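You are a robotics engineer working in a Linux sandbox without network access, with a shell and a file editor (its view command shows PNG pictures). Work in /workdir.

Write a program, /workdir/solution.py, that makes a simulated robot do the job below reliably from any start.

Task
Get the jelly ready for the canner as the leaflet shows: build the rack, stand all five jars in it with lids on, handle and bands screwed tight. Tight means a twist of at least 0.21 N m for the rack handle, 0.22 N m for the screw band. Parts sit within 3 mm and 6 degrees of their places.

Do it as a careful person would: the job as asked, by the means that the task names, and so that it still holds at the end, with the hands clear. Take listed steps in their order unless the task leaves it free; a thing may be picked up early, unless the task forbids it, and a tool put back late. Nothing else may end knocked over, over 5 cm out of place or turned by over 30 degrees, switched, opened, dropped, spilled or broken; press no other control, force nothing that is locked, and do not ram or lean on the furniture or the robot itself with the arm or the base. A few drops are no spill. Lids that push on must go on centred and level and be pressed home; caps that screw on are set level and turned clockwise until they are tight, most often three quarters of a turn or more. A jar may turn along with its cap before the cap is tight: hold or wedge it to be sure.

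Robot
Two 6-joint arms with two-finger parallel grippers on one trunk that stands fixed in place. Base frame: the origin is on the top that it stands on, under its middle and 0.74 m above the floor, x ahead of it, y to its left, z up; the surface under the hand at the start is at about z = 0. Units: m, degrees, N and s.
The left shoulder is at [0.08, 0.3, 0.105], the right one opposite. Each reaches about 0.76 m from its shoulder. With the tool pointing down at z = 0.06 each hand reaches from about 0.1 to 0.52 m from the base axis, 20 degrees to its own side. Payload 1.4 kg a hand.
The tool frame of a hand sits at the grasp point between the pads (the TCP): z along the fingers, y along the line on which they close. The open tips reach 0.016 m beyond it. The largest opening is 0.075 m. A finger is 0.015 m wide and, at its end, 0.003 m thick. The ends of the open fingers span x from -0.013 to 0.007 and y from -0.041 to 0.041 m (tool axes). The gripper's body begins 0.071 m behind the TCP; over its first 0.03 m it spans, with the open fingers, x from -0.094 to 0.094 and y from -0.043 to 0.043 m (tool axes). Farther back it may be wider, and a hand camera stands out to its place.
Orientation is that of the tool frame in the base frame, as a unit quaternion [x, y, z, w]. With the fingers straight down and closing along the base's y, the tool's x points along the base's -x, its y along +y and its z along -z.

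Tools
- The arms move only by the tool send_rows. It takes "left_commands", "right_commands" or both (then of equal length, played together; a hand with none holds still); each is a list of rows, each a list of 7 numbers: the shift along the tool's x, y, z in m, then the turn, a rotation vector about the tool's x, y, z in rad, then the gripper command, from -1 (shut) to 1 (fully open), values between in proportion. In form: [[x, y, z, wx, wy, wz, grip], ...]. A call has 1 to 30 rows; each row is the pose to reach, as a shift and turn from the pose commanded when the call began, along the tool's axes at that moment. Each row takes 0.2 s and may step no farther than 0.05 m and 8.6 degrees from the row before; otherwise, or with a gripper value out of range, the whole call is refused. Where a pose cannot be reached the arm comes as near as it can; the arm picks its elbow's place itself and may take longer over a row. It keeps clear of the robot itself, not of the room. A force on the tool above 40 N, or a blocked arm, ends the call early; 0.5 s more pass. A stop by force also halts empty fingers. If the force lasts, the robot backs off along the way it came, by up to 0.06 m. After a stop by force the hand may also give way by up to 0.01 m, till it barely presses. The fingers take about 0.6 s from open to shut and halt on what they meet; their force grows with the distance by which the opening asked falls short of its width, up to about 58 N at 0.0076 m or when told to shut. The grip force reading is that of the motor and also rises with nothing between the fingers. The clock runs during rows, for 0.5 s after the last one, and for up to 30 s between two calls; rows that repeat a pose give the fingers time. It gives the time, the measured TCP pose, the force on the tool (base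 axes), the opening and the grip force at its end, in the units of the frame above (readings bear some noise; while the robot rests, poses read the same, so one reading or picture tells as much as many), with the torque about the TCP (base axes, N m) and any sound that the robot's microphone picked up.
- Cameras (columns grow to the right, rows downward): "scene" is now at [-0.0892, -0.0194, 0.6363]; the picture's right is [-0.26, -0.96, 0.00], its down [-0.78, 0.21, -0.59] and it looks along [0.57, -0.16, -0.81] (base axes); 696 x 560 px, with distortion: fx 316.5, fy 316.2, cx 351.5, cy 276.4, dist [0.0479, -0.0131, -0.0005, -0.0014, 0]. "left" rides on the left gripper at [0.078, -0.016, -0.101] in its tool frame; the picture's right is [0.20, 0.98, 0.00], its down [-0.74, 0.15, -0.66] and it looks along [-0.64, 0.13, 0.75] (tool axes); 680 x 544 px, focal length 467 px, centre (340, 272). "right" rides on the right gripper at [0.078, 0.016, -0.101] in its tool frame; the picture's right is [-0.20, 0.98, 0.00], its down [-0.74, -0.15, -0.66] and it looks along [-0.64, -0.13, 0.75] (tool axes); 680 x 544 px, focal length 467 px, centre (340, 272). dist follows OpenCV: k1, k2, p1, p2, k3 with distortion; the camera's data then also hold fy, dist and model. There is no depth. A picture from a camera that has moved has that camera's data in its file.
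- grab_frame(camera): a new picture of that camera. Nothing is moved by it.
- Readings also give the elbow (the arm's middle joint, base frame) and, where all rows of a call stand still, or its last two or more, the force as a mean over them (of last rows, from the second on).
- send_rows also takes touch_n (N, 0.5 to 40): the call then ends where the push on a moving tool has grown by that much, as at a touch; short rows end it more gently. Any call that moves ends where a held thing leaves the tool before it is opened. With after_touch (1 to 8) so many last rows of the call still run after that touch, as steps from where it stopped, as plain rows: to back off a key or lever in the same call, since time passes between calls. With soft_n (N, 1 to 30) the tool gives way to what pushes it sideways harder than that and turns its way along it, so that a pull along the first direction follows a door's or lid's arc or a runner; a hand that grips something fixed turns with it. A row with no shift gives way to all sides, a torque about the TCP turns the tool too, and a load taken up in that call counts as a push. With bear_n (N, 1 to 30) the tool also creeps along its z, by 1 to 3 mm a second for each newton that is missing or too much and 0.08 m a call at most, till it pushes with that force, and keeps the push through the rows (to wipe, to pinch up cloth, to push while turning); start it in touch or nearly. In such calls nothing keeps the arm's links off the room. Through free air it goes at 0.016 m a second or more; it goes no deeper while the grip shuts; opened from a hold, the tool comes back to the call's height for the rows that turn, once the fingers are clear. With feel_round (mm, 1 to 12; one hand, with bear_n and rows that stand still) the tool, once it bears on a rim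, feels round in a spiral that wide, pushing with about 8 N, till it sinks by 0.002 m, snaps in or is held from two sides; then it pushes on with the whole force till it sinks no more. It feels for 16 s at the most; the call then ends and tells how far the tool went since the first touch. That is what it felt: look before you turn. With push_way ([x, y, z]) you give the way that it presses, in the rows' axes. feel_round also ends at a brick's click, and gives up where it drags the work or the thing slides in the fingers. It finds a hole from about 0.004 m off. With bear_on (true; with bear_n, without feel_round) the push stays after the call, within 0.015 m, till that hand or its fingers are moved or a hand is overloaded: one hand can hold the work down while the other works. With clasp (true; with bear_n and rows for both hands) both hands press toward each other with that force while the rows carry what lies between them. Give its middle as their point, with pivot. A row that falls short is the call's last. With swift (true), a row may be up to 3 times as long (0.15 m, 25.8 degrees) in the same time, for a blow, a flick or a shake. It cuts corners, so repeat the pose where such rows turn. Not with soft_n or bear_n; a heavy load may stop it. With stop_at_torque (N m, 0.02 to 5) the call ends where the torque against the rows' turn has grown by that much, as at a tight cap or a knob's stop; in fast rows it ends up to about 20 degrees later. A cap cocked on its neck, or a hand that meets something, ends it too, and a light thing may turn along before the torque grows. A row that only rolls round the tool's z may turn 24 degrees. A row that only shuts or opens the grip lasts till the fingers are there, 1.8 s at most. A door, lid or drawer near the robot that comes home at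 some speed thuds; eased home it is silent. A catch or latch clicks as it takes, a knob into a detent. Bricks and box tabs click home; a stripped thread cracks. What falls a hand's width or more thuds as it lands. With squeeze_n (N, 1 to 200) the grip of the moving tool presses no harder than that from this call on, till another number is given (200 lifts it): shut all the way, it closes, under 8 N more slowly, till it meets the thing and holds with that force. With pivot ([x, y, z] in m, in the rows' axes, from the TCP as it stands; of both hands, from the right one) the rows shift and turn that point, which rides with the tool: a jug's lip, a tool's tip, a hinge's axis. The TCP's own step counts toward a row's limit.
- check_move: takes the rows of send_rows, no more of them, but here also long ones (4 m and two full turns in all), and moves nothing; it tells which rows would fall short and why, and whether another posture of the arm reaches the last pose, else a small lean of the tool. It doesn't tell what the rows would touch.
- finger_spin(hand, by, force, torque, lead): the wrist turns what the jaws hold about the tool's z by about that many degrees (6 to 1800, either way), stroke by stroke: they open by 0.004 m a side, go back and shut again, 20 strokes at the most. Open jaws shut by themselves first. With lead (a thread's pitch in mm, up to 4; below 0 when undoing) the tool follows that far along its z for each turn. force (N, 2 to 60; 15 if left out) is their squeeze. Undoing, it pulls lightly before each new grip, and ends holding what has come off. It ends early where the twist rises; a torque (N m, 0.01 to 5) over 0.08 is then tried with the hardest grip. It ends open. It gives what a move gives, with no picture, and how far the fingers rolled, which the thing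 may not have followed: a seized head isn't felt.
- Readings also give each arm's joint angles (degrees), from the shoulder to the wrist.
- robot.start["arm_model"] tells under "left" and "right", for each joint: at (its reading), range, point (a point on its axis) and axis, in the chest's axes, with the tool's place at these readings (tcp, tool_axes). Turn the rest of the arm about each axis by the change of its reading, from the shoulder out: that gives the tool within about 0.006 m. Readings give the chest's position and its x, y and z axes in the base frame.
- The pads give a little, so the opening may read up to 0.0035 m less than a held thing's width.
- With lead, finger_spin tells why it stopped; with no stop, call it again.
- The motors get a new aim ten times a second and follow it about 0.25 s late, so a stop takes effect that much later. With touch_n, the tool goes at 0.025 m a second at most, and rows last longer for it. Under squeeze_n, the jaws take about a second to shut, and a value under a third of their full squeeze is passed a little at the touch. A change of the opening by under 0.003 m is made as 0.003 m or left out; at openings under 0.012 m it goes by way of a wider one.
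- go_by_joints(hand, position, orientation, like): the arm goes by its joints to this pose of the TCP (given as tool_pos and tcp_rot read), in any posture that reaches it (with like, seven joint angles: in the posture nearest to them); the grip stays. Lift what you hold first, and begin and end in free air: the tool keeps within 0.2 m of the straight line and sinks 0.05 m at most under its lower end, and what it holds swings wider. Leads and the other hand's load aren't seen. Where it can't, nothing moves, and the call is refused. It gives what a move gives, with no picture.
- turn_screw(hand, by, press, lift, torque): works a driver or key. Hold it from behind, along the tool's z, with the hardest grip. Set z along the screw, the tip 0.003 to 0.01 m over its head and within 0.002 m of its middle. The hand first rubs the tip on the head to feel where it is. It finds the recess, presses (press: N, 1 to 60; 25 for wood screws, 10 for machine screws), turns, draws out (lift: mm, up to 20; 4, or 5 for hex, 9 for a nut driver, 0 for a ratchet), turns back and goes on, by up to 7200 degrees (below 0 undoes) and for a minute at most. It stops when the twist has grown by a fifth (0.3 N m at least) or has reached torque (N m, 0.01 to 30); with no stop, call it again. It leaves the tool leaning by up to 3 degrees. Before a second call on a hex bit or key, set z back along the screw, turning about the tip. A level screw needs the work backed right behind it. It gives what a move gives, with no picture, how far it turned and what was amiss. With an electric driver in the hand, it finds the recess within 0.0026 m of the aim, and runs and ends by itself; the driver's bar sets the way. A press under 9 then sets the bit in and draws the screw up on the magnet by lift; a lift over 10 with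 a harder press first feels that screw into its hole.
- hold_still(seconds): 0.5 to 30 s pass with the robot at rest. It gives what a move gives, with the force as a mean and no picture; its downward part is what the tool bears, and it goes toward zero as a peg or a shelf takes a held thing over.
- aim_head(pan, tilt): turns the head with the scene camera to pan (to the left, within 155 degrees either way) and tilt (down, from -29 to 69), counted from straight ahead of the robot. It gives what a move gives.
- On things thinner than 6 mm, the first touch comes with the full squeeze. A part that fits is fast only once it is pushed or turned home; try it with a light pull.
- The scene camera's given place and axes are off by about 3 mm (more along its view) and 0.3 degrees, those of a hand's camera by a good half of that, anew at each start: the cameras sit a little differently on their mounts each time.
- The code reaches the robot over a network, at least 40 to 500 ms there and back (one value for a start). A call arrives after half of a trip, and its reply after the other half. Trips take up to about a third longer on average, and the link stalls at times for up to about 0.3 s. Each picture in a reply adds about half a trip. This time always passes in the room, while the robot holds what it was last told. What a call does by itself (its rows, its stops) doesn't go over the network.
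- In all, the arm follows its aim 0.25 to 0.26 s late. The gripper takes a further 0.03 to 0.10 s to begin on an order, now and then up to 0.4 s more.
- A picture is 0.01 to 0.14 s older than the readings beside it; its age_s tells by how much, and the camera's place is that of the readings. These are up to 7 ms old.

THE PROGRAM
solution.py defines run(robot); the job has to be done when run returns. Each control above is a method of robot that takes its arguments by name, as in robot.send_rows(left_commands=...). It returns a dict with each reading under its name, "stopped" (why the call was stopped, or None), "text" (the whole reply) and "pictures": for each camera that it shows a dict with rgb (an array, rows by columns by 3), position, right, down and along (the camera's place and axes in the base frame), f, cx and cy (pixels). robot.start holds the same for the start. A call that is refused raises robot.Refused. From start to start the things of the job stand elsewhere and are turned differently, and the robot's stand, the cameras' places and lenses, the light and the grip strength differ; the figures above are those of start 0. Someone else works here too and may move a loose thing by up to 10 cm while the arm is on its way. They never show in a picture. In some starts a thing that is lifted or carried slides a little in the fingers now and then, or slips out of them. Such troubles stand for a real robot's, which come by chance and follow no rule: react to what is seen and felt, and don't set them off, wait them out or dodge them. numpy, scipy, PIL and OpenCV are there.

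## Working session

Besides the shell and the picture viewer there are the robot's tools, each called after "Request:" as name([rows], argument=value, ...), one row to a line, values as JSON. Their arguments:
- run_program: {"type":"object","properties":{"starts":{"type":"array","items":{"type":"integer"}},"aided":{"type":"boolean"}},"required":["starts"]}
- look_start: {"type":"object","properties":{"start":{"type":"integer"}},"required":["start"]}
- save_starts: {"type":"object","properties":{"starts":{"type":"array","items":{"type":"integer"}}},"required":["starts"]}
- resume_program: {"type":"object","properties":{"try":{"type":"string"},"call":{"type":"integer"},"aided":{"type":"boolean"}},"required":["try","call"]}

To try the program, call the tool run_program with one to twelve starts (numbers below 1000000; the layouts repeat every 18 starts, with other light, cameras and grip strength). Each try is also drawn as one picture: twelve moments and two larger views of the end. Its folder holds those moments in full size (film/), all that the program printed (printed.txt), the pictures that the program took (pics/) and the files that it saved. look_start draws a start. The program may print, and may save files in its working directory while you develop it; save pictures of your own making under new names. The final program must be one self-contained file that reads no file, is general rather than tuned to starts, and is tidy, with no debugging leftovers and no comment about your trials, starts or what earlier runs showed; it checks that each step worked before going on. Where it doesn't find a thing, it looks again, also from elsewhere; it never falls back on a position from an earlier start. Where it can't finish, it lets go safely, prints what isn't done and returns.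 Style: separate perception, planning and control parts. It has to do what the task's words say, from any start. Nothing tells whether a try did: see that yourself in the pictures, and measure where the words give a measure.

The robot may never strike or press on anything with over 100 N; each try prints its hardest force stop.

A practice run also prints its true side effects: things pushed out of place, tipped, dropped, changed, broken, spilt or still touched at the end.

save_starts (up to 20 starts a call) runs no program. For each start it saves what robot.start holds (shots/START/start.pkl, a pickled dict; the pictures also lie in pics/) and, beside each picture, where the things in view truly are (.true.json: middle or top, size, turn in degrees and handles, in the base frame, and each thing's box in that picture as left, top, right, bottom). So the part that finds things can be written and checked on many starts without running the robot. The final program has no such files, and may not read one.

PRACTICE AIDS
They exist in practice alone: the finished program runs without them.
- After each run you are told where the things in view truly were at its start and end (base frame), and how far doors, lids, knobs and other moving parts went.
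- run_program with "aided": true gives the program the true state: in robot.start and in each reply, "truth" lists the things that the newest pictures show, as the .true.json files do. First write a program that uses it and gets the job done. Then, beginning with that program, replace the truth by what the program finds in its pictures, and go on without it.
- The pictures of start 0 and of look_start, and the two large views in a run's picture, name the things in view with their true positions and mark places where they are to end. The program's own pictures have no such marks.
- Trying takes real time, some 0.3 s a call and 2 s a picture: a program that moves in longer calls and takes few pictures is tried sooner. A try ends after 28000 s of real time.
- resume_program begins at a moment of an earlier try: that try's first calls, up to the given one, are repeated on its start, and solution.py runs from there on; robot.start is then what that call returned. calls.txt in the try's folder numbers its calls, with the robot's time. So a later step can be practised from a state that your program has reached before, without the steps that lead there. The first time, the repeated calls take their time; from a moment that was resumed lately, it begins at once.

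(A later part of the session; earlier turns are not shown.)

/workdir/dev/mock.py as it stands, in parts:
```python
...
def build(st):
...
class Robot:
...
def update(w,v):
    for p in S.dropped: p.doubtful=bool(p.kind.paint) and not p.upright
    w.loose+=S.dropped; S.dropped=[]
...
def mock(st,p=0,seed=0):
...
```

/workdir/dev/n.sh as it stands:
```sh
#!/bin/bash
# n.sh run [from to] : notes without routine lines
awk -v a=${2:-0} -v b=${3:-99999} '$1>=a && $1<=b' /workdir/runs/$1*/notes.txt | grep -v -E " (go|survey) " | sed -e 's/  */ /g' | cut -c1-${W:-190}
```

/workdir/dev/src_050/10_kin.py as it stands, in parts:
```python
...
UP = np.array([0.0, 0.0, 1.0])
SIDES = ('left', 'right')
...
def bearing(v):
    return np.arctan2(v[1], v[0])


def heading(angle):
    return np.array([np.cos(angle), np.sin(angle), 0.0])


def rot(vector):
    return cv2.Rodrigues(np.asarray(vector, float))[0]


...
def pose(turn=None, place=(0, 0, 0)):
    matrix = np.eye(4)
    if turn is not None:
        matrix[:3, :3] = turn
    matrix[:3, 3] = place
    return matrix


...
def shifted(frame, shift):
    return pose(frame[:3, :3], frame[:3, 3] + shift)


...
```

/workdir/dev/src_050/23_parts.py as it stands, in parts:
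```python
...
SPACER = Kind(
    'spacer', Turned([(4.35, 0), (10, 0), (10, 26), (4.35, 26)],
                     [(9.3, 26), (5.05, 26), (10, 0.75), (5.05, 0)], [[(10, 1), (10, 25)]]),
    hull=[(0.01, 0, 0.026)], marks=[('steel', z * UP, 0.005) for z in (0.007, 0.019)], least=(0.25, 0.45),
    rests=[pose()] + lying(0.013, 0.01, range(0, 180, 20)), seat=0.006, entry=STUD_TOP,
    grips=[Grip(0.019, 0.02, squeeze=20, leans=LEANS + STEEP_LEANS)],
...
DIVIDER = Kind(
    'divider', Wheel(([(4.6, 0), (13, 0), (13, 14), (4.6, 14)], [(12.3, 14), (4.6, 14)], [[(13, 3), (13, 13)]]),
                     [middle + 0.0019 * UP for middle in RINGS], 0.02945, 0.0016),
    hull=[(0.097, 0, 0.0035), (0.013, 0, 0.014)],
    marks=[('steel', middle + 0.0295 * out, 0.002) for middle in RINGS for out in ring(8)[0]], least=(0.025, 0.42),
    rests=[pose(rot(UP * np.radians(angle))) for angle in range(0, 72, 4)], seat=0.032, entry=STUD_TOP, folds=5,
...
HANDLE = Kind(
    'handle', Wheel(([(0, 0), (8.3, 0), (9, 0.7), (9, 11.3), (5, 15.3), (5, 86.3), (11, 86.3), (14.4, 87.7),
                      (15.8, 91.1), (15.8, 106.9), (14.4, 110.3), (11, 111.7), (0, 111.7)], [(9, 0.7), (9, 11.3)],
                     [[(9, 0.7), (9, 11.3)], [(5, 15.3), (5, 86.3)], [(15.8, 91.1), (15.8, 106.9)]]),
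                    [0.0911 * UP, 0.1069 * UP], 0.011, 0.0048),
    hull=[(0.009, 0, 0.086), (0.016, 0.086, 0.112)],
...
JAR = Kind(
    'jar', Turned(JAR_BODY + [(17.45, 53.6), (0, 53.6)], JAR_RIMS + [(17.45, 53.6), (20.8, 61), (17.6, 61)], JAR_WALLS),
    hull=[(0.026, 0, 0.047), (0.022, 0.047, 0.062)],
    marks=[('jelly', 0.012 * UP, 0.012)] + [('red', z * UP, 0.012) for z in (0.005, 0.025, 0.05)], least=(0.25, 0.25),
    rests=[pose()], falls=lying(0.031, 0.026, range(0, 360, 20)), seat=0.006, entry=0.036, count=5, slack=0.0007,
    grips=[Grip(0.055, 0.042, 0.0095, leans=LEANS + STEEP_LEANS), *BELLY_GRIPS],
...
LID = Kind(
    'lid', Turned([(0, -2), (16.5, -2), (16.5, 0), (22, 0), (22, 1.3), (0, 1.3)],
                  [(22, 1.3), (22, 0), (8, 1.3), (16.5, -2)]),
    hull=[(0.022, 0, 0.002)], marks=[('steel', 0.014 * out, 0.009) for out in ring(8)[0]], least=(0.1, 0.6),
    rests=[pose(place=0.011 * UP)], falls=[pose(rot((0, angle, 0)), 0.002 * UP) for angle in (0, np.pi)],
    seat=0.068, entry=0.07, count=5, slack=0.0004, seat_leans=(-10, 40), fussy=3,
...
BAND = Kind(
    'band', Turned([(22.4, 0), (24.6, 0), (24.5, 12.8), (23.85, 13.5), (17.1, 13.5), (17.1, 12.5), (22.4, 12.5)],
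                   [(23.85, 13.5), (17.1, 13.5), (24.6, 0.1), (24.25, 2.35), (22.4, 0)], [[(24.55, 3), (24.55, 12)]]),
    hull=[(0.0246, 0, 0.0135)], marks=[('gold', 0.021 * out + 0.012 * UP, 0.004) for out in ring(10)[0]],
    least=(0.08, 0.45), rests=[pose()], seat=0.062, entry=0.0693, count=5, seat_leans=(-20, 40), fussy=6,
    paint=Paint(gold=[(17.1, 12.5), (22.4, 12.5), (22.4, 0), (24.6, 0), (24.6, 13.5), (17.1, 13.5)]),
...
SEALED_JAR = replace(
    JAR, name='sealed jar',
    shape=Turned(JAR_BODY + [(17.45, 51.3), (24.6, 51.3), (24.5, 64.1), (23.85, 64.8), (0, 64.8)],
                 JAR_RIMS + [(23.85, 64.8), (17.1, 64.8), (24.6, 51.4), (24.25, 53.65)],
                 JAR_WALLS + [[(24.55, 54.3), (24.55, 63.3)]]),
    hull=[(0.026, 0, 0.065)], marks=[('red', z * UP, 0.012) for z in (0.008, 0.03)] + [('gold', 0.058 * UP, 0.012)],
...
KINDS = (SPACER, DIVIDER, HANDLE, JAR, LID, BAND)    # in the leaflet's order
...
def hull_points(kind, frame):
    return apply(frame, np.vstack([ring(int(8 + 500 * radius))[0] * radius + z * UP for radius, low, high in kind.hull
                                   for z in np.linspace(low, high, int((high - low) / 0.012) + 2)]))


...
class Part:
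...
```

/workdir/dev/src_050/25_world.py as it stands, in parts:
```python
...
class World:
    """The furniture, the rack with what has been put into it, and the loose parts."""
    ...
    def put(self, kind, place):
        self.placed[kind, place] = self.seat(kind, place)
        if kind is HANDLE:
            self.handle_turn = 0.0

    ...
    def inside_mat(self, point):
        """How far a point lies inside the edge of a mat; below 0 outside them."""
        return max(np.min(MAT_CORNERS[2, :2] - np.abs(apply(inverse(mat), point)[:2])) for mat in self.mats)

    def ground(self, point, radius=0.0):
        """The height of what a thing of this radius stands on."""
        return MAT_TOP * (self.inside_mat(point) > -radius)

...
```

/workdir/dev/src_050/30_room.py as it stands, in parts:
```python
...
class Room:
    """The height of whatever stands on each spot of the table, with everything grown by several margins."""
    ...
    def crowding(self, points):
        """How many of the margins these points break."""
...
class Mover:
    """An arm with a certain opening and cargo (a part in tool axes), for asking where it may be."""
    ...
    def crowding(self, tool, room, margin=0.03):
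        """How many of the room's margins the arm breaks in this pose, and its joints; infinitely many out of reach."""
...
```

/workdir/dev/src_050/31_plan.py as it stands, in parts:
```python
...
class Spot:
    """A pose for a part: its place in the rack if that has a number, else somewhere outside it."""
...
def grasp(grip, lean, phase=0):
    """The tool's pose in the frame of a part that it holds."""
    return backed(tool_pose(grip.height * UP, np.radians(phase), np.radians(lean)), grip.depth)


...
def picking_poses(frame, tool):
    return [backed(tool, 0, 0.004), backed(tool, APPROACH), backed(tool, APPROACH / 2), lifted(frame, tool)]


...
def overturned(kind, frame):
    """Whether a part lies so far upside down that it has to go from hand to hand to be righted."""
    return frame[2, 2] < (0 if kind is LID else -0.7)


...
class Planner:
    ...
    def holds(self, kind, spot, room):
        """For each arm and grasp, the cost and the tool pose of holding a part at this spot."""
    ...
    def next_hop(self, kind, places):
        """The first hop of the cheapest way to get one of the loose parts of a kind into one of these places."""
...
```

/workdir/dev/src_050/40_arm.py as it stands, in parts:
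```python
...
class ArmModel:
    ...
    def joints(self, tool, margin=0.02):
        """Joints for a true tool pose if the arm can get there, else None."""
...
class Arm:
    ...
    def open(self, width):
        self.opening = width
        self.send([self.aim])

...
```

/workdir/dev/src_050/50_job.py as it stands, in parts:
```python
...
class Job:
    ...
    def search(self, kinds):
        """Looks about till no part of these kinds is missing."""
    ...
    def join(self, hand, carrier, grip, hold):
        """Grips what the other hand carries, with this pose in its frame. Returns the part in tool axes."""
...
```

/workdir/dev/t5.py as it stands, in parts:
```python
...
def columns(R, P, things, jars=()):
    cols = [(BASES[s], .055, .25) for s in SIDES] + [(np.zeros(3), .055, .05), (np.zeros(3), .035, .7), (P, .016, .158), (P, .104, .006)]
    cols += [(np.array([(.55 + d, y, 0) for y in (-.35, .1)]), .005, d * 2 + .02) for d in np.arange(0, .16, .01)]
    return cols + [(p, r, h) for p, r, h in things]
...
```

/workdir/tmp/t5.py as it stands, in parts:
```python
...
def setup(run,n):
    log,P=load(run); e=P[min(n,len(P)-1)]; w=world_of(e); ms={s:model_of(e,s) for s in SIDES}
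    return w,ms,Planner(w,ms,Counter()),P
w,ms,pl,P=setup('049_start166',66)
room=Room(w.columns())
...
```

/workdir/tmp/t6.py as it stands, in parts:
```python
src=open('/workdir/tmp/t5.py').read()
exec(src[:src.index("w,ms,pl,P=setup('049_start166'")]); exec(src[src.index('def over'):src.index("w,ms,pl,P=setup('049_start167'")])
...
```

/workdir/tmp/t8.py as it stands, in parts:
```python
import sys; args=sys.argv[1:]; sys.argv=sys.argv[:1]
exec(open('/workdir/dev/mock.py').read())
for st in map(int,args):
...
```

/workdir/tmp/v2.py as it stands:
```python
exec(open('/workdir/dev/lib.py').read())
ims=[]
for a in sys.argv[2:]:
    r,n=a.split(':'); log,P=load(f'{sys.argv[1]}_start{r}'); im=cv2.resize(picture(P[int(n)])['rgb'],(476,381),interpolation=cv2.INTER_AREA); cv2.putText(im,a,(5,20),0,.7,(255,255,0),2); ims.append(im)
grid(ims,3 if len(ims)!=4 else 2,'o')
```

```bash
cd /workdir; grep -h " fallen lid" runs/04[6-9]*/notes.txt runs/050*/notes.txt | python3 -c "
import sys,re
T=[];F=[]
for l in sys.stdin:
    m=re.search(r'\((-?\d+),(-?\d+),(-?[\d.]+) t(\d+)\) fit=([\d.]+) share=([\d.]+) over=(\w+)(?: T\[lid ([+-]\d+),([+-]\d+))?',l)
    x,y,z,t,f,s=map(float,m.groups()[:6]); d=abs(int(m[8] or 999))+abs(int(m[9] or 0))
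    (T if d<22 else F).append((f,s,x,y,z,t,m[7]))
print('true',sorted(T))
print('false',len(F),sorted([r for r in F if r[0]*r[1]>0.47]))
"; sed -n 1,60p dev/src/24_survey.py
```

```text
true [(0.7, 0.95, 444.0, -123.0, 7.3, 22.0, 'False'), (0.7, 0.96, 314.0, 160.0, 7.1, 18.0, 'False'), (0.71, 0.97, 311.0, 47.0, 15.6, 22.0, 'False'), (0.72, 0.95, 321.0, -283.0, 7.6, 17.0, 'False'), (0.72, 0.97, 425.0, -80.0, 2.9, 13.0, 'False'), (0.75, 0.97, 413.0, 95.0, 15.6, 21.0, 'False'), (0.76, 0.93, 427.0, 25.0, 8.7, 21.0, 'False'), (0.76, 0.95, 248.0, 456.0, 21.3, 1.0, 'False'), (0.76, 0.97, 334.0, 210.0, 11.2, 2.0, 'False'), (0.78, 0.95, 294.0, -258.0, 1.8, 1.0, 'False'), (0.79, 0.95, 322.0, 79.0, 20.5, 1.0, 'False'), (0.8, 0.94, 485.0, -22.0, 2.0, 177.0, 'False'), (0.8, 0.94, 522.0, 10.0, 1.2, 178.0, 'False'), (0.8, 0.96, 329.0, 272.0, 69.9, 0.0, 'False'), (0.81, 0.93, 525.0, -284.0, 1.1, 177.0, 'False'), (0.81, 0.93, 561.0, -408.0, 0.2, 177.0, 'False'), (0.82, 0.94, 480.0, -24.0, 2.1, 178.0, 'False'), (0.82, 0.94, 481.0, -23.0, 1.0, 177.0, 'False'), (0.83, 0.92, 560.0, -408.0, -0.5, 177.0, 'False'), (0.83, 0.95, 482.0, -23.0, 1.9, 177.0, 'False'), (0.84, 0.93, 502.0, -287.0, 0.8, 177.0, 'False'), (0.85, 0.95, 253.0, 651.0, 21.2, 0.0, 'False'), (0.89, 0.96, 419.0, -71.0, 5.0, 6.0, 'False')]
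false 105 [(0.5, 0.97, 80.0, 234.0, 67.8, 102.0, 'False'), (0.51, 0.95, -96.0, -693.0, 13.8, 46.0, 'False'), (0.51, 0.97, 79.0, 236.0, 66.4, 108.0, 'False'), (0.51, 0.98, 81.0, 230.0, 71.8, 101.0, 'False'), (0.52, 0.94, 82.0, 259.0, 26.8, 46.0, 'False'), (0.52, 0.97, 78.0, 240.0, 67.3, 155.0, 'False'), (0.52, 0.97, 79.0, -296.0, 74.0, 152.0, 'False'), (0.53, 0.97, -104.0, -700.0, 3.7, 20.0, 'False'), (0.53, 0.97, 69.0, -292.0, 71.6, 31.0, 'False'), (0.53, 0.97, 72.0, 273.0, 10.9, 48.0, 'False'), (0.53, 0.98, 79.0, 263.0, 31.9, 95.0, 'False'), (0.53, 0.98, 90.0, 276.0, 37.2, 103.0, 'False'), (0.54, 0.93, -40.0, -740.0, 16.4, 23.0, 'False'), (0.54, 0.94, -98.0, -313.0, 16.5, 171.0, 'False'), (0.54, 0.97, 85.0, 302.0, 73.6, 151.0, 'False'), (0.55, 0.89, 86.0, 291.0, 82.4, 176.0, 'False'), (0.55, 0.93, -38.0, -757.0, 6.4, 16.0, 'False'), (0.57, 0.84, -70.0, -755.0, 76.6, 16.0, 'False'), (0.57, 0.96, 87.0, 290.0, 80.5, 29.0, 'False'), (0.58, 0.86, -137.0, -339.0, 4.3, 17.0, 'False'), (0.58, 0.93, -96.0, -314.0, 1.1, 7.0, 'False'), (0.58, 0.96, 596.0, -757.0, 4.2, 23.0, 'False'), (0.59, 0.84, 14.0, 422.0, 4.0, 24.0, 'False'), (0.59, 0.87, -99.0, -312.0, 13.9, 143.0, 'False'), (0.59, 0.88, 73.0, 289.0, 79.4, 6.0, 'False'), (0.59, 0.89, 75.0, 300.0, 73.3, 2.0, 'False'), (0.59, 0.91, -88.0, -317.0, 5.5, 172.0, 'False'), (0.59, 0.94, -103.0, -236.0, 27.6, 28.0, 'False'), (0.59, 0.94, -101.0, -234.0, 25.1, 21.0, 'False'), (0.6, 0.83, -108.0, -318.0, 17.0, 24.0, 'False'), (0.6, 0.87, -116.0, -322.0, 10.2, 162.0, 'False'), (0.6, 0.97, 76.0, 288.0, 1.2, 46.0, 'False'), (0.61, 0.87, 51.0, 395.0, 22.8, 124.0, 'False'), (0.61, 0.87, 58.0, 390.0, 26.9, 14.0, 'False'), (0.61, 0.9, 69.0, 296.0, 79.1, 137.0, 'False'), (0.61, 0.97, 62.0, 291.0, 81.0, 43.0, 'False'), (0.62, 0.89, 78.0, 289.0,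 80.0, 1.0, 'False'), (0.62, 0.93, -84.0, -353.0, 11.1, 10.0, 'False'), (0.62, 0.94, -103.0, -316.0, 1.2, 8.0, 'False'), (0.62, 0.96, 75.0, -349.0, 60.9, 155.0, 'False'), (0.62, 0.97, 77.0, 303.0, 68.5, 149.0, 'False'), (0.63, 0.82, -143.0, -341.0, 4.9, 18.0, 'False'), (0.63, 0.84, -122.0, -325.0, 10.7, 154.0, 'False'), (0.63, 0.92, 716.0, 17.0, 18.0, 146.0, 'False'), (0.63, 0.92, 720.0, 18.0, 16.4, 31.0, 'False'), (0.63, 0.96, 82.0, 296.0, 74.9, 30.0, 'False'), (0.64, 0.9, -19.0, -206.0, 60.9, 23.0, 'False'), (0.64, 0.92, 71.0, 295.0, 78.7, 13.0, 'False'), (0.65, 0.96, 501.0, -770.0, 53.2, 148.0, 'False')]
# ---------------------------------------------------------------------------
# Perception: the table as the head camera shows it
# ---------------------------------------------------------------------------

MAT_TOP = 0.008
MAT_CORNERS = np.array([(-0.15, -0.136, 0), (0.15, -0.136, 0), (0.15, 0.136, 0), (-0.15, 0.136, 0)])
STRIP_CORNERS = np.array([(-0.15, 0.185, 0), (0.17, 0.185, 0), (0.17, 0.4, 0), (-0.15, 0.4, 0)])    # beside a mat
LEAFLET_CORNERS = np.array([(0.13, 0.209, 0.22), (0, 0.209, 0.003), (0, -0.209, 0.003), (0.13, -0.209, 0.22)])
MAT = Lines((MAT_CORNERS[k - 1], MAT_CORNERS[k], 40) for k in range(4))
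LEAFLET = Lines((LEAFLET_CORNERS[k], LEAFLET_CORNERS[k + 1], 40) for k in range(3))
LEVEL = np.array([0.01, 0.01, 1e-4, 1e-4, 1e-4, 0.04])    # spread of a thing that can only slide and turn


class Overview:
    """A picture from the head, redrawn as plans of the table: one for each colour and height."""

    CELL = 0.0025
    GRID = np.stack(np.meshgrid(np.arange(-0.04, 0.72, CELL), np.arange(-0.85, 0.85, CELL), [0.0], indexing='ij'),
                    -1)[:, :, 0]

    def __init__(self, view):
        self.view = view
        self.pixels = lru_cache(4)(lambda height: view.project(Overview.GRID + height * UP).astype(np.float32))

    def plan(self, colour, height, unseen=0.0):
        """How much of a colour shows at each spot of that height."""
        pixels = self.pixels(round(height, 3))
        return np.where(self.view.shows(pixels), sample(self.view.shares[colour], pixels), np.float32(unseen))

    def patch(self, colour, height, length, width, ahead=0.0):
        """A colour's mean share in a rectangle round each spot, or round a spot that lies farther ahead."""
        mean = cv2.blur(self.plan(colour, height, unseen=0.4), (round(width / self.CELL), round(length / self.CELL)))
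        return np.roll(mean, -round(ahead / self.CELL), 0)

    def peaks(self, score, apart, count):
        """The cells of the highest scores that are not too near each other."""
        size = 2 * round(apart / self.CELL) + 1
        cells = np.argwhere((score == cv2.dilate(score, np.ones((size, size), np.uint8))) & (score > 0.01))
        return [tuple(cell) for cell in cells[np.argsort(-score[tuple(cells.T)])[:count]]]

    def best_fits(self, shape, score, height, count):
        fits = [fit_outline(self.view, shape, [pose(place=self.GRID[cell] + height * UP)], LEVEL, 0.01)
                for cell in self.peaks(score, 0.08, count)]
        return [frame for frame, fit in sorted(fits, key=second, reverse=True) if fit > 0.35]

    def find_mats(self):
        score = self.patch('mat', MAT_TOP, 0.3, 0.27) - self.patch('mat', MAT_TOP, 0.34, 0.31)
        return self.best_fits(MAT, score * (score > 0.06), MAT_TOP, 2)

    def find_leaflet(self):
        score = (self.patch('steel', 0.017, 0.02, 0.42, 0.01) - self.patch('steel', 0, 0.02, 0.42, -0.01)
                 - 0.6 * self.patch('steel', 0.017, 0.02, 0.48, 0.01))
        score[-20:] = 0
        return self.best_fits(LEAFLET, score, 0, 1)

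    def find_plate(self):
        score = self.patch('steel', PLATE_TOP, 0.17, 0.17) - 1.3 * self.patch('steel', PLATE_TOP, 0.27, 0.27)
        return self.best_fits(PLATE, score, 0, 3)[:1]

    def candidates(self, kind, rests, zone, count):
```

```bash
cd /workdir; python3 tmp/v2.py 050 180:148 180:168 180:196 180:323 180:312 180:149
```

```text
(no output)
```

View /workdir/tmp/o.png

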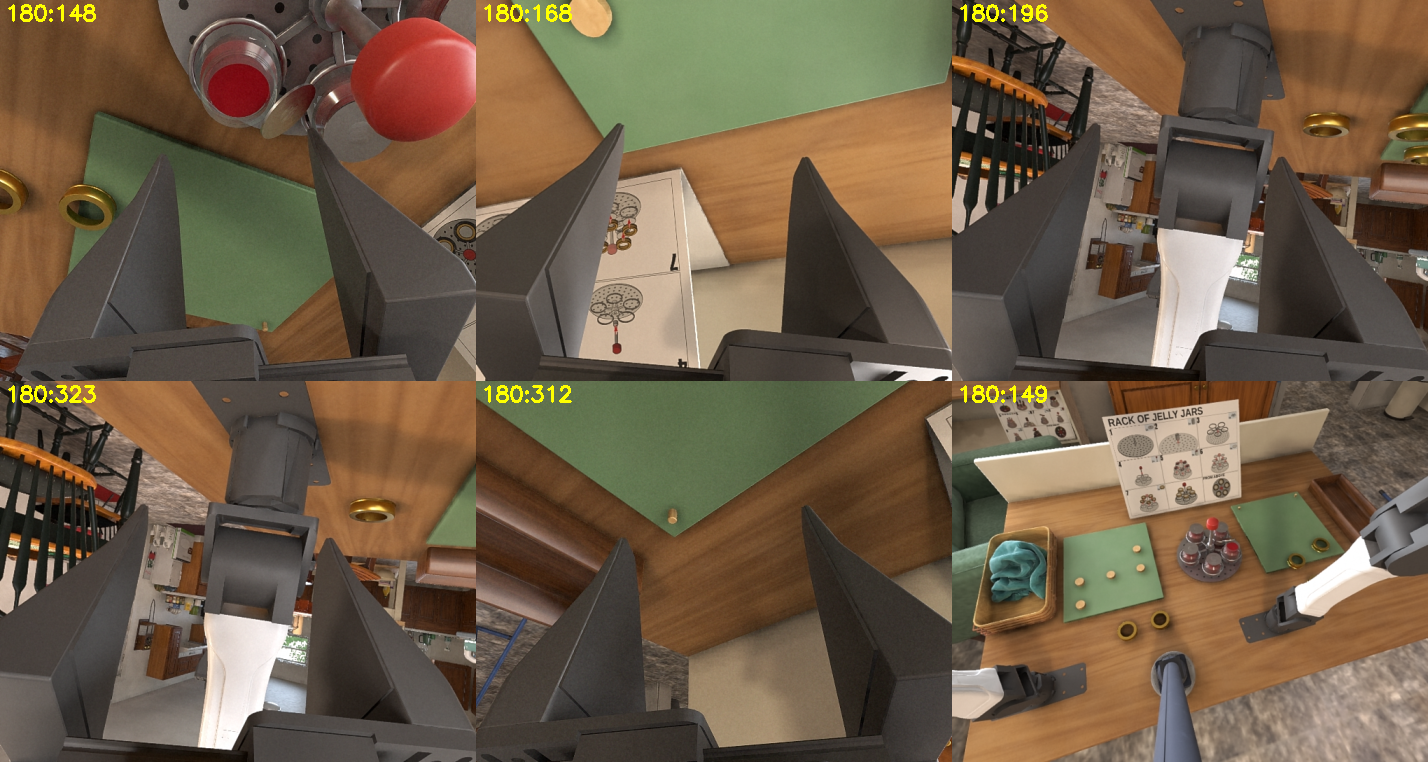

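```bash
cd /workdir; W=185 dev/n.sh 050_start176 | grep -E "SETBACK|INJECT|HOP|DRAG|TURN OVER|fallen|locate jar|SOUND|set down" | awk '/INJECT/{f=1} f' | head -75
```

```text
 646 #373 p76 INJECT jar (463,-95,59.7 t13)
 652 #375 p76 SETBACK injected drop follow:3405 < drive:2426 < go:2557 < aim_at:2718 < offer:2813 < put_in:2835 < install:3075 < attempt:3274
 687 #398 p84 fallen jar spot=[498.3 -92.4 26.8] (470,-95,25.7 t90) fit=0.70 share=0.89 over=False T[jel -3,+1 z-7 y-83 t90]
 715 #400 p84 HOP jar left grip2 lean10 from (539,258,0.0 t0) to None (175,-74,0.0 t0) cost 3.5 q[ -6 52 -39 -21 6 34]
 739 #403 p85 locate jar fit=0.66 (521,253,7.0 t14) moved=(-17.3 -5.2 7.0|-0.3 14.3 0.8) T[jel -3,-0 z-1 y93 t15]
 739 #403 p85 SETBACK the left arm finds no free way go:2554 < take:2619 < install:3067 < attempt:3274
 756 #410 p88 HOP jar left grip0 lean30 from (521,253,7.0 t14) to None (130,-149,0.0 t0) cost 3.7 q[ -6 43 -33 -26 -2 -6]
 786 #414 p89 locate jar fit=0.79 (521,254,7.5 t15) moved=(-0.6 0.5 0.5|0.1 0.3 -0.5) T[jel -3,-1 z-1 y93 t15]
 788 #416 p90 locate jar fit=0.77 (521,253,7.4 t15) moved=(-0.3 -0.4 -0.0|-0.0 0.1 0.1) T[jel -2,-0 z-1 y93 t15]
 806 #424 p91 set down (130,-147,0.9 t0) T[jel -3,+2 z0 y13 t1]
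 809 #428 p92 HOP jar right grip0 lean-10 from (130,-149,0.0 t0) to 2 (341,-179,6.0 t0) cost 0.4 q[ 67 -2 33 -21 1 -3]
 830 #433 p93 locate jar fit=0.70 (129,-150,1.0 t0) moved=(-0.8 -0.5 1.0|-0.3 -0.3 -0.0) T[jel -2,+2 z0 y13 t0]
 831 #435 p94 locate jar fit=0.73 (129,-150,1.0 t0) moved=(-0.3 0.1 -0.0|-0.3 -0.2 0.0) T[jel -2,+2 z0 y13 t0]
 860 #455 p98 SETBACK no jar is within reach install:3063 < attempt:3274
 915 #480 p108 fallen jar spot=[499.1 -91.0 25.2] (471,-95,24.7 t89) fit=0.67 share=0.85 over=False T[jel -3,-0 z-7 y-83 t90]
 939 #482 p108 SETBACK no jar is within reach install:3063 < attempt:3274
 1040 #530 p128 fallen jar spot=[453.1 -106.9 50.0] (485,-94,21.0 t40) fit=0.41 share=0.77 over=False T[jel +31,+12 z-7 y-83 t90]
 1140 #577 p149 fallen jar spot=[449.1 -113.2 46.0] (472,-96,25.7 t91) fit=0.69 share=0.88 over=False T[jel -4,+1 z-7 y-83 t90]
 1166 #579 p149 SETBACK no jar is within reach install:3063 < attempt:3274
 1313 #653 p183 fallen jar spot=[443.1 -115.0 50.0] (469,-98,28.3 t93) fit=0.64 share=0.87 over=False T[jel -2,+3 z-7 y-83 t90]
 1342 #655 p183 SETBACK no jar is within reach install:3063 < attempt:3274
 1499 #740 p220 fallen jar spot=[497.6 -92.1 27.2] (469,-95,26.5 t90) fit=0.65 share=0.87 over=False T[jel -2,+1 z-7 y-83 t90]
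 1528 #742 p220 SETBACK no jar is within reach install:3063 < attempt:3274
 1631 #791 p240 fallen jar spot=[453.1 -106.9 50.0] (516,-90,26.0 t79) fit=0.49 share=0.81 over=False T[jel +12,+4 z-7 y-83 t90]
 1659 #794 p240 HOP jar right grip0 lean-52 from (516,-90,26.0 t79) to None (355,-356,8.0 t0) cost 13.6 q[ 39 36 -10 -42 35 12]
 1686 #798 p241 locate jar fit=0.53 (514,-89,27.3 t90) moved=(-2.2 1.0 1.3|11.1 -9.1 -2.5) T[jel +15,+2 z-7 y-83 t90]
 1690 #801 p242 locate jar fit=0.68 (470,-95,26.8 t90) moved=(-43.7 -5.7 -0.4|-17.9 175.5 32.2) T[jel -3,+1 z-7 y-83 t90]
 1690 #801 p242 SETBACK the jar lies otherwise than it seemed to take:2612 < install:3067 < attempt:3274
 1712 #812 p245 HOP lid right grip0 lean10 from (328,78,19.0 t0) to 4 (397,-69,68.0 t0) cost 0.3 q[ 55 46 -30 -26 -1 -5]
 1761 #840 p251 HOP lid left grip0 lean-10 from (328,166,19.0 t0) to 0 (319,-54,68.0 t0) cost 1.1 q[-27 28 3 -21 0 3]
 1806 #867 p256 HOP lid right grip0 lean20 from (403,78,19.0 t0) to 1 (283,-123,68.0 t0) cost 2.0 q[ 48 47 -31 -37 -1 -2]
 1852 #893 p262 HOP lid right grip0 lean40 from (252,255,19.0 t0) to 2 (338,-178,68.0 t0) cost 5.0 q[ 71 46 -22 -64 1 1]
 1890 #918 p267 HOP band right grip0 lean-0 from (213,-482,8.0 t0) to 0 (321,-51,62.0 t0) cost 0.1 q[-50 7 31 -38 0 0]
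 2081 #1031 p286 INJECT sealed jar (261,27,67.7 t25)
 2087 #1033 p286 SETBACK injected drop follow:3405 < drive:2426 < go:2557 < aim_at:2718 < offer:2813 < put_in:2835 < tighten_band:3187 < attempt:3274
 2134 #1057 p295 fallen sealed jar spot=[178.7 -51.8 25.0] (205,-31,26.8 t92) fit=0.66 share=0.76 over=False T[jel -2,+1 z-5 y125 t90]
 2162 #1059 p295 HOP sealed jar right grip2 lean-38 from (205,-31,26.8 t92) to None (175,-161,0.0 t0) cost 5.4 q[ 71 -26 72 -98 21 28]
 2212 #1075 p298 set down (178,-164,2.2 t3) T[jel -0,+1 z0 y120 t2]
 2215 #1079 p299 HOP sealed jar right grip0 lean-0 from (175,-161,0.0 t0) to 0 (320,-55,6.0 t0) cost 0.7 q[ 50 -9 36 -27 0 0]
 2246 #1100 p304 HOP band right grip0 lean-0 from (257,-296,8.0 t0) to 4 (393,-67,62.0 t0) cost 0.5 q[ -1 -2 40 -38 0 9]
 2482 #1265 p331 HOP band right grip0 lean-0 from (202,100,8.0 t0) to 2 (338,-177,62.0 t0) cost 1.2 q[ 69 48 -30 -18 0 9]
 2682 #1407 p355 HOP band right grip0 lean-10 from (91,143,0.0 t0) to 1 (280,-123,62.0 t0) cost 4.4 q[ 77 35 -4 -34 -10 107]
 2964 #1592 p391 SETBACK no jar is within reach install:3063 < attempt:3274
 3079 #1644 p411 fallen jar spot=[452.5 -105.9 50.0] (457,-103,61.2 t149) fit=0.46 share=0.72 over=False T[jel +25,+8 z-7 y-83 t90]
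 3102 #1647 p411 TURN OVER jar right lean=155 (457,-103,61.2 t149) T[jel +25,+8 z-7 y-83 t90]
 3109 #1649 p412 locate jar fit=0.33 (475,-92,62.0 t150) moved=(17.7 10.4 0.8|-0.2 0.5 -1.0) T[jel +8,-2 z-7 y-83 t90]
 3111 #1651 p413 locate jar fit=0.36 (472,-94,62.6 t149) moved=(-2.4 -1.3 0.6|0.0 -0.2 -0.1) T[jel +10,-1 z-7 y-83 t90]
 3116 #1653 p413 SETBACK the fingers missed the jar close_on:2588 < seize:2595 < take:2621 < turn_over:3235 < rescue:3219 < install:3060 < attempt:3274
 3135 #1662 p416 TURN OVER jar right lean=155 (472,-94,62.6 t149) T[jel +12,+5 z-5 y-102 t90]
 3152 #1665 p417 locate jar fit=0.34 (477,-82,62.8 t150) moved=(4.9 11.5 0.2|-0.2 0.1 -1.8) T[jel +7,-6 z-5 y-102 t90]
 3154 #1667 p418 locate jar fit=0.35 (475,-81,62.6 t149) moved=(-2.4 1.4 -0.2|-0.2 -0.4 -1.7) T[jel +9,-6 z-5 y-102 t90]
 3185 #1682 p421 SETBACK the fingers missed the jar close_on:2588 < join:3198 < turn_over:3241 < rescue:3219 < install:3060 < attempt:3274
 3188 #1685 p421 SETBACK the left arm was stopped: stopped in row 1 (left hand): the held thing left the tool; the commanded pose is now the measured one send:2368 < follow:2398 < follo
 3244 #1709 p430 fallen jar spot=[143.1 -99.2 26.5] (154,-93,26.5 t92) fit=0.63 share=0.90 over=False T[jel +13,+9 z-11 y119 t90]
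 3270 #1711 p430 HOP jar right grip1 lean-45 from (154,-93,26.5 t92) to None (220,-221,0.0 t0) cost 5.7 q[ 97 -34 66 -55 42 60]
 3299 #1715 p431 locate jar fit=0.64 (118,-113,27.2 t88) moved=(-36.5 -20.0 0.7|87.3 -156.8 -5.5) T[jel -5,-1 z-11 y119 t90]
 3299 #1715 p431 SETBACK the jar lies otherwise than it seemed to take:2612 < install:3067 < attempt:3274
 3324 #1724 p434 HOP jar left grip2 lean-45 from (118,-113,27.2 t88) to None (265,94,8.0 t0) cost 6.3 q[-67 29 2 -36 43 81]
 3374 #1730 p435 locate jar fit=0.70 (115,-113,26.8 t90) moved=(-2.9 0.0 -0.4|-0.8 1.5 -0.6) T[jel -2,-1 z-11 y119 t90]
 3376 #1733 p436 locate jar fit=0.67 (115,-114,26.5 t90) moved=(0.3 -0.2 -0.3|-0.0 0.1 0.2) T[jel -2,-0 z-11 y119 t90]
 3392 #1742 p437 set down (267,96,9.6 t1) T[jel -1,-1 z8 y-178 t1]
 3396 #1746 p438 HOP jar right grip0 lean10 from (265,94,8.0 t0) to 3 (408,-145,6.0 t0) cost 0.8 q[ 62 41 -30 -21 0 2]
 3418 #1753 p439 locate jar fit=0.75 (265,92,9.4 t0) moved=(0.5 -2.0 1.4|0.1 -0.4 -0.0) T[jel -1,+1 z8 y-178 t0]
 3420 #1755 p440 locate jar fit=0.78 (264,92,9.7 t0) moved=(-1.2 0.2 0.2|0.1 -0.3 0.0) T[jel -0,+1 z8 y-178 t0]
 3444 #1773 p443 HOP lid left grip0 lean-0 from (327,255,19.0 t0) to None (323,77,19.0 t0) cost 3.7 q[-14 12 23 -35 0 26]
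 3478 #1788 p446 set down (323,79,17.7 t0) T[lid -4,+1 z17 y-90 t0]
 3481 #1792 p447 HOP lid right grip0 lean-0 from (323,77,19.0 t0) to 3 (408,-144,68.0 t0) cost 0.7 q[ 50 47 -31 -17 0 80]
 3504 #1802 p449 INJECT lid (323,76,36.4 t0)
 3510 #1804 p449 SETBACK injected drop follow:3405 < pass_through:2415 < move:2422 < lift:2638 < install:3071 < attempt:3274
 3572 #1828 p458 fallen lid spot=[321.4 79.5 23.0] (322,79,20.5 t1) fit=0.79 share=0.95 over=False T[lid -2,-0 z17 y-90 t0]
 3591 #1830 p458 HOP lid right grip0 lean10 from (322,79,20.5 t1) to 3 (407,-145,68.0 t0) cost 1.0 q[ 55 46 -29 -26 -1 0]
 3630 #1857 p463 HOP band right grip0 lean-10 from (175,-304,0.0 t0) to 3 (409,-144,62.0 t0) cost 4.8 q[-20 -13 54 -32 -5 29]
```

```bash
cd /workdir; W=175 dev/n.sh 050_start177 | grep -E "SETBACK|INJECT|HOP|DRAG|TURN OVER|fallen|LIFT|SOUND|set down" | awk '/INJECT/{f=1} f' | grep -v -E "HOP (band|lid)" | head -60;  W=200 dev/n.sh 050_start175 | grep -B6 -A4 "no free way"
```

```text
 201 #95 p28 INJECT handle (369,10,64.4 t2)
 206 #97 p28 SETBACK injected drop follow:3405 < drive:2426 < go:2557 < aim_at:2718 < offer:2813 < put_in:2835 < install:3075 < attempt:3274
 244 #118 p37 fallen handle spot=[486.1 89.4 16.9] (388,96,15.6 t90) fit=0.76 share=0.76 over=False T[han +2,+1 z-8 y-94 t89]
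 283 #120 p37 HOP handle left grip1 lean90 from (388,96,15.6 t90) to None (90,-31,16.0 t90) cost 15.0 q[-22 45 -24 -25 12 -19]
 320 #131 p40 set down (88,-30,17.7 t90) T[han +0,+4 z-8 y-135 t89]
 324 #135 p41 HOP handle right grip0 lean75 from (90,-31,16.0 t90) to None (175,124,0.0 t0) cost 9.6 q[ 41 -5 49 -42 -15 85]
 373 #150 p44 set down (175,123,-3.2 t1) T[han +2,+1 z0 y-83 t2]
 377 #154 p45 HOP handle left grip0 lean15 from (175,124,0.0 t0) to 0 (322,55,46.0 t0) cost 0.2 q[-57 -18 34 -31 1 3]
 658 #307 p66 HOP jar left grip0 lean-0 from (396,363,8.0 t0) to 3 (373,115,6.0 t0) cost 0.1 q[ 11 26 -5 -21 0 1]
 677 #316 p68 SETBACK the left arm was stopped: stopped in row 6 (left hand): the held thing left the tool; the commanded pose is now the measured one send:2368 < follow:2398 
 714 #336 p77 fallen jar spot=[402.9 368.1 21.3] (399,365,9.5 t0) fit=0.70 share=0.69 over=False T[jel +2,+1 z8 y-92 t0]
 737 #337 p77 HOP jar left grip0 lean-10 from (399,365,9.5 t0) to 0 (266,51,6.0 t0) cost 0.6 q[ 22 24 -1 -19 9 -64]
 782 #359 p82 HOP jar left grip0 lean10 from (490,354,8.0 t0) to 1 (321,0,6.0 t0) cost 0.8 q[ 7 38 -25 -23 0 -3]
 828 #384 p88 HOP jar left grip0 lean10 from (472,276,8.0 t0) to 2 (390,38,6.0 t0) cost 0.8 q[ -3 32 -16 -26 -1 -3]
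 868 #408 p94 HOP jar left grip0 lean-10 from (398,452,8.0 t0) to 3 (372,113,6.0 t0) cost 1.0 q[ 13 27 -4 -20 -10 73]
 912 #433 p101 HOP jar left grip0 lean40 from (489,460,8.0 t0) to 4 (295,122,6.0 t0) cost 1.6 q[ 20 16 16 -71 0 0]
 1130 #556 p132 INJECT lid (246,454,34.7 t0)
 1137 #558 p132 SETBACK injected drop follow:3405 < pass_through:2415 < move:2422 < lift:2638 < install:3071 < attempt:3274
 1196 #575 p139 fallen lid spot=[247.8 455.1 23.0] (248,456,21.3 t1) fit=0.76 share=0.95 over=False T[lid +3,+0 z17 y-90 t0]
 1418 #689 p164 LIFT left lean=0 q=[-58.3 14.2 10.2 -24.4 0.0 69.4] (200,60,80.0 t50)
 1431 #697 p165 SETBACK the left arm was stopped: stopped in row 5 (left hand): the held thing left the tool; the commanded pose is now the measured one send:2368 < follow:239
 1495 #719 p174 fallen sealed jar spot=[264.7 52.7 38.8] (264,50,6.5 t1) fit=0.74 share=0.58 over=False T[jel +0,+1 z6 y42 t0]
 1515 #721 p174 LIFT left lean=-10 q=[-62.5 18.3 7.3 -21.4 -9.1 65.4] (160,60,80.0 t50)
 1536 #730 p175 SETBACK the left arm was stopped: stopped in row 4 (left hand): the held thing left the tool; the commanded pose is now the measured one send:2368 < follow:239
 1599 #752 p184 fallen sealed jar spot=[264.8 52.7 38.8] (263,50,7.2 t1) fit=0.69 share=0.56 over=False T[jel +2,-0 z6 y41 t0]
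 1619 #754 p184 LIFT right lean=0 q=[66.0 31.3 -13.9 -17.4 -0.0 -85.8] (200,-60,80.0 t50)
 1869 #877 p205 LIFT left lean=10 q=[-29.3 20.9 0.4 -28.8 -6.6 -40.9] (160,60,80.0 t50)
 2132 #1011 p227 LIFT left lean=10 q=[-49.3 29.5 -12.0 -27.4 1.5 8.8] (160,60,80.0 t50)
 2404 #1154 p251 LIFT left lean=10 q=[-39.6 34.5 -19.9 -23.5 4.6 27.2] (160,60,80.0 t50)
 2554 #1250 p260 SETBACK the left arm was stopped: stopped in row 8 (left hand): the held thing left the tool; the commanded pose is now the measured one send:2368 < follow:23
 2607 #1271 p269 fallen sealed jar spot=[240.0 -42.0 28.4] (263,-16,28.1 t92) fit=0.65 share=0.70 over=False T[jel +2,+1 z-5 y-40 t90]
 2636 #1273 p269 HOP sealed jar right grip2 lean-38 from (263,-16,28.1 t92) to None (145,-86,0.0 t0) cost 6.7 q[ 54 -14 65 -104 -1 4]
 2684 #1287 p272 set down (146,-81,1.7 t1) T[jel +6,+4 z0 y-85 t1]
 2689 #1291 p273 HOP sealed jar left grip0 lean10 from (145,-86,0.0 t0) to 2 (390,40,6.0 t0) cost 2.0 q[-78 28 -8 -30 0 2]
 2781 #1331 p282 set down (146,-86,1.3 t1) T[ban +123,+137 z57 y-54 t0]
 2918 #1402 p296 LIFT left lean=40 q=[-30.1 -17.9 47.5 -66.1 17.6 22.3] (200,0,80.0 t50)
 2933 #1410 p297 SETBACK the left arm was stopped: stopped in row 7 (left hand): the held thing left the tool; the commanded pose is now the measured one send:2368 < follow:23
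 2982 #1431 p306 fallen sealed jar spot=[297.0 122.9 38.8] (295,120,5.9 t1) fit=0.75 share=0.58 over=False T[jel +1,+1 z6 y-149 t0]
 3000 #1433 p306 LIFT left lean=30 q=[-32.5 -10.6 38.0 -54.8 12.9 23.3] (200,-0,80.0 t50)
 3080 #1473 p311 SETBACK the left arm was stopped: stopped in row 7 (left hand): the held thing left the tool; the commanded pose is now the measured one send:2368 < follow:23
 3117 #1492 p319 fallen sealed jar spot=[182.9 48.1 33.0] (184,48,1.3 t1) fit=0.74 share=0.64 over=False T[jel +0,+1 z0 y-172 t0]
 3146 #1494 p319 HOP sealed jar left grip0 lean30 from (184,48,1.3 t1) to 4 (297,122,6.0 t0) cost 2.2 q[-63 -16 44 -58 1 1]
 682 #380 p83 slid above=0.37
 685 #384 p84 rack fit=0.58 moved=(0.8 0.6 0.1|0.5 -0.5 -0.3)
 685 #384 p84 racked fit=0.72 moved=(-0.5 -1.0 0.4|0.1 -0.1 -0.0)
 685 #384 p84 SEATED jar place=0 off=(1.0 0.6 0.4|-0.0 0.2 -0.0) T[jel -2,-3 z6 y-155 t0] T[pla +53,+34 z0 y-91 t0]
 685 #385 p85 HOP jar left grip2 lean10 from (525,270,8.0 t0) to None (175,-83,0.0 t0) cost 3.4 q[ -5 47 -32 -22 7 45]
 708 #388 p86 locate jar fit=0.69 (514,266,7.2 t18) moved=(-10.4 -4.6 -0.8|-0.4 18.1 0.9) T[jel -1,-1 z-2 y-10 t18]
 708 #388 p86 SETBACK the left arm finds no free way go:2554 < take:2619 < install:3067 < attempt:3274
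 725 #394 p88 rack fit=0.61 moved=(-0.8 -1.1 1.3|-0.3 -0.0 0.2)
 725 #395 p89 HOP jar left grip0 lean40 from (514,266,7.2 t18) to None (235,-233,0.0 t0) cost 3.8 q[ -4 34 -17 -39 -2 -5]
 765 #399 p90 locate jar fit=0.71 (514,266,7.6 t18) moved=(0.1 0.5 0.3|0.1 -0.1 -0.2) T[jel -1,-1 z-2 y-10 t18]
 766 #401 p91 locate jar fit=0.71 (515,268,8.0 t18) moved=(0.4 1.7 0.4|-0.0 -0.2 0.2) T[jel -1,-3 z-2 y-10 t18]
```

```bash
cd /workdir; cat > tmp/t9.py <<'EOF'
src=open('/workdir/tmp/t5.py').read()
exec(src[:src.index("w,ms,pl,P=setup('049_start166'")])
w,ms,pl,P=setup('050_start176',94)
print([(p.kind.name,(p.middle*1e3).round().tolist()) for p in w.loose if p.kind is JAR], w.leaflet[:3,3], w.rack[:3,3])
j=[p for p in w.loose if p.kind is JAR and not p.upright][0]; print(j.frame)
w.loose=[p for p in w.loose if p.kind is not JAR or p is j]
w.put(JAR,2)
room=Room(w.columns(j))
h=pl.holds(JAR,Spot(j.frame,empty=False),room); print([(k[0],JAR.grips.index(k[1]),k[2],round(v[0],1)) for k,v in h.items()])
for side in SIDES:
  for gi,grip in enumerate(JAR.grips):
    out=[]
    for lean in grip.leans:
        hold=grasp(grip,lean); mv=Mover(ms[side],grip.opening,looking=True); best=None
        for k in range(36):
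            tool=j.frame@pose(rot(UP*2*np.pi*k/36))@hold
            if abs(tool[2,1])<.52 and ms[side].joints(tool,.07) is not None:
                c=[mv.crowding(t,room,.04)[0] for t in picking_poses(j.frame,tool)]
                if best is None or (max(c),sum(c))<(max(best),sum(best)): best=c
        if best: out.append('%d:%s'%(lean,''.join('x' if c>9 else str(c) for c in best)))
    print(side,gi,' '.join(out))
EOF
python3 tmp/t9.py; python3 tmp/v2.py 050 176:84 176:83 176:77
```

```text
[('jar', [501.0, -92.0, 26.0]), ('jar', [129.0, -150.0, 32.0])] [ 0.546 -0.14  -0.   ] [ 0.353 -0.114  0.   ]
[[-0.013 -0.12   0.993  0.47 ]
 [ 0.127  0.985  0.121 -0.095]
 [-0.992  0.128  0.002  0.026]
 [ 0.     0.     0.     1.   ]]
[]
left 0 
left 1 
left 2 140:4444 155:4444 170:4444 180:4444 190:4xx4
right 0 
right 1 90:4xxx
right 2 90:4244 140:4444 155:4444 170:4444
```

View /workdir/tmp/o.png

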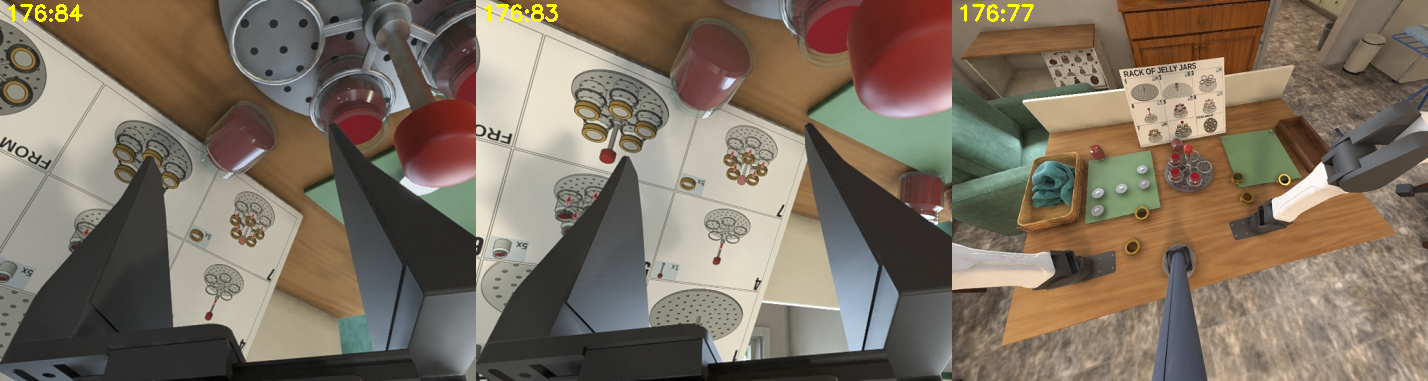

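```bash
cd /workdir; cat > tmp/cov.py <<'EOF'
import sys; args=sys.argv[1:]; sys.argv=sys.argv[:1]
exec(open('/workdir/dev/mock.py').read())
KK={k.name[:3]:k for k in KINDS+(SEALED_JAR,)}; kind=KK[args[0]]; N=int(args[1]); rng=np.random.default_rng(1)
if os.environ.get('MORE'): exec(os.environ['MORE'])
tot=Counter(); bad=Counter(); cases=[]
for st in map(int,args[2:]):
    robot=Robot(); job=Job(robot); World.update=real_update; w0=build(st); job.world.__dict__.update(w0.__dict__); w=job.world
    w.pucks=[p.frame[:3,3] for p in w.loose if p.kind is LID]*(kind in (SEALED_JAR,BAND,LID))
    w.loose=[p for p in w.loose if p.kind is BAND and kind is not SEALED_JAR or p.kind is LID and kind in (JAR,HANDLE) or p.kind is JAR and kind is HANDLE]; w.upset.add(kind)
    for k in (SPACER,DIVIDER)+(HANDLE,)*(kind is not HANDLE): w.put(k,0)
    if kind is not HANDLE: w.tight.add((HANDLE,0)); [w.put(JAR,k) for k in range(5-(kind in (JAR,SEALED_JAR)))]
    room=Room(w.columns()); n=0
    while n<N:
        r=rng.uniform(.125,.28); b=rng.uniform(-np.pi,np.pi); pt=w.rack[:3,3]*(1,1,0)+r*heading(b)
        rests=list(kind.rests)+list(kind.falls); R=rests[rng.integers(len(rests))] if kind is not BAND else rests[rng.integers(2)]
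        F=shifted(R,pt+w.ground(pt)*UP); p=Part(kind,F,True); hp=hull_points(kind,F)
        if room.crowding(hp+.002*UP)>=4 or pt[0]<.08 or abs(w.inside_mat(pt))<.02: continue
        n+=1; w.loose.append(p); pl=job.planner; region='far' if pt[0]>w.rack[0,3]+.08 else 'near' if pt[0]<.2 else 'mid'
        ok=bool(pl.holds(kind,Spot(F,empty=False),Room(w.columns(p))))
        if ok and os.environ.get('HOP') and not overturned(kind,F): ok=pl.next_hop(kind,[4] if kind.count>1 else [0]) is not None
        tot[region]+=1; bad[region]+=not ok
        if not ok: cases.append((st,int(pt[0]*1e3),int(pt[1]*1e3),int(np.degrees(bearing(F[:3,2]))) if abs(F[2,2])<.7 else 'u'))
        w.loose.remove(p)
print({k:(bad[k],tot[k]) for k in tot}); print(cases[:45])
EOF
(timeout 550 python3 tmp/cov.py jar 40 0 1 2 3 4 5 8 12 15 > tmp/a.txt 2>&1 & MORE="JAR.grips[1:]=[replace(g,leans=g.leans+(-130,-120,-105,105,120,130)) for g in JAR.grips[1:]]" timeout 550 python3 tmp/cov.py jar 40 0 1 2 3 4 5 8 12 15; wait; cat tmp/a.txt) | cut -c1-1500
```

```text
{'near': (0, 122), 'far': (0, 96), 'mid': (0, 142)}
[]
{'near': (0, 122), 'far': (0, 96), 'mid': (0, 142)}
[]
```

```bash
cd /workdir; sed -i 's/r=rng.uniform(.125,.28); b=rng.uniform(-np.pi,np.pi)/r=rng.uniform(.125,float(os.environ.get("R",.28))); b=rng.uniform(-1,1)*float(os.environ.get("B",np.pi))/' tmp/cov.py; export R=.18 B=.9; (timeout 550 python3 tmp/cov.py jar 30 0 1 2 3 4 5 8 12 15 > tmp/a.txt 2>&1 & MORE="JAR.grips[1:]=[replace(g,leans=g.leans+(-130,-120,-105,105,120,130)) for g in JAR.grips[1:]]" timeout 550 python3 tmp/cov.py jar 30 0 1 2 3 4 5 8 12 15; wait; cat tmp/a.txt) | cut -c1-1500; python3 - <<'EOF'
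import sys; sys.argv=sys.argv[:1]
exec(open('/workdir/dev/mock.py').read())
for st in (0,1,2,14): 
    w=build(st); print(w.leaflet[:3,3],w.rack[:3,3])
EOF
```

```text
{'far': (2, 270)}
[(3, 484, 140, 80), (4, 474, -101, -80)]
{'far': (3, 270)}
[(3, 484, 140, 80), (4, 474, -101, -80), (8, 506, 238, 0)]
[ 0.543 -0.21   0.   ] [ 0.323 -0.195  0.   ]
[0.54  0.127 0.   ] [0.378 0.18  0.   ]
[ 0.535 -0.163  0.   ] [ 0.348 -0.125  0.   ]
[ 0.543 -0.143  0.   ] [ 0.355 -0.12   0.   ]
```

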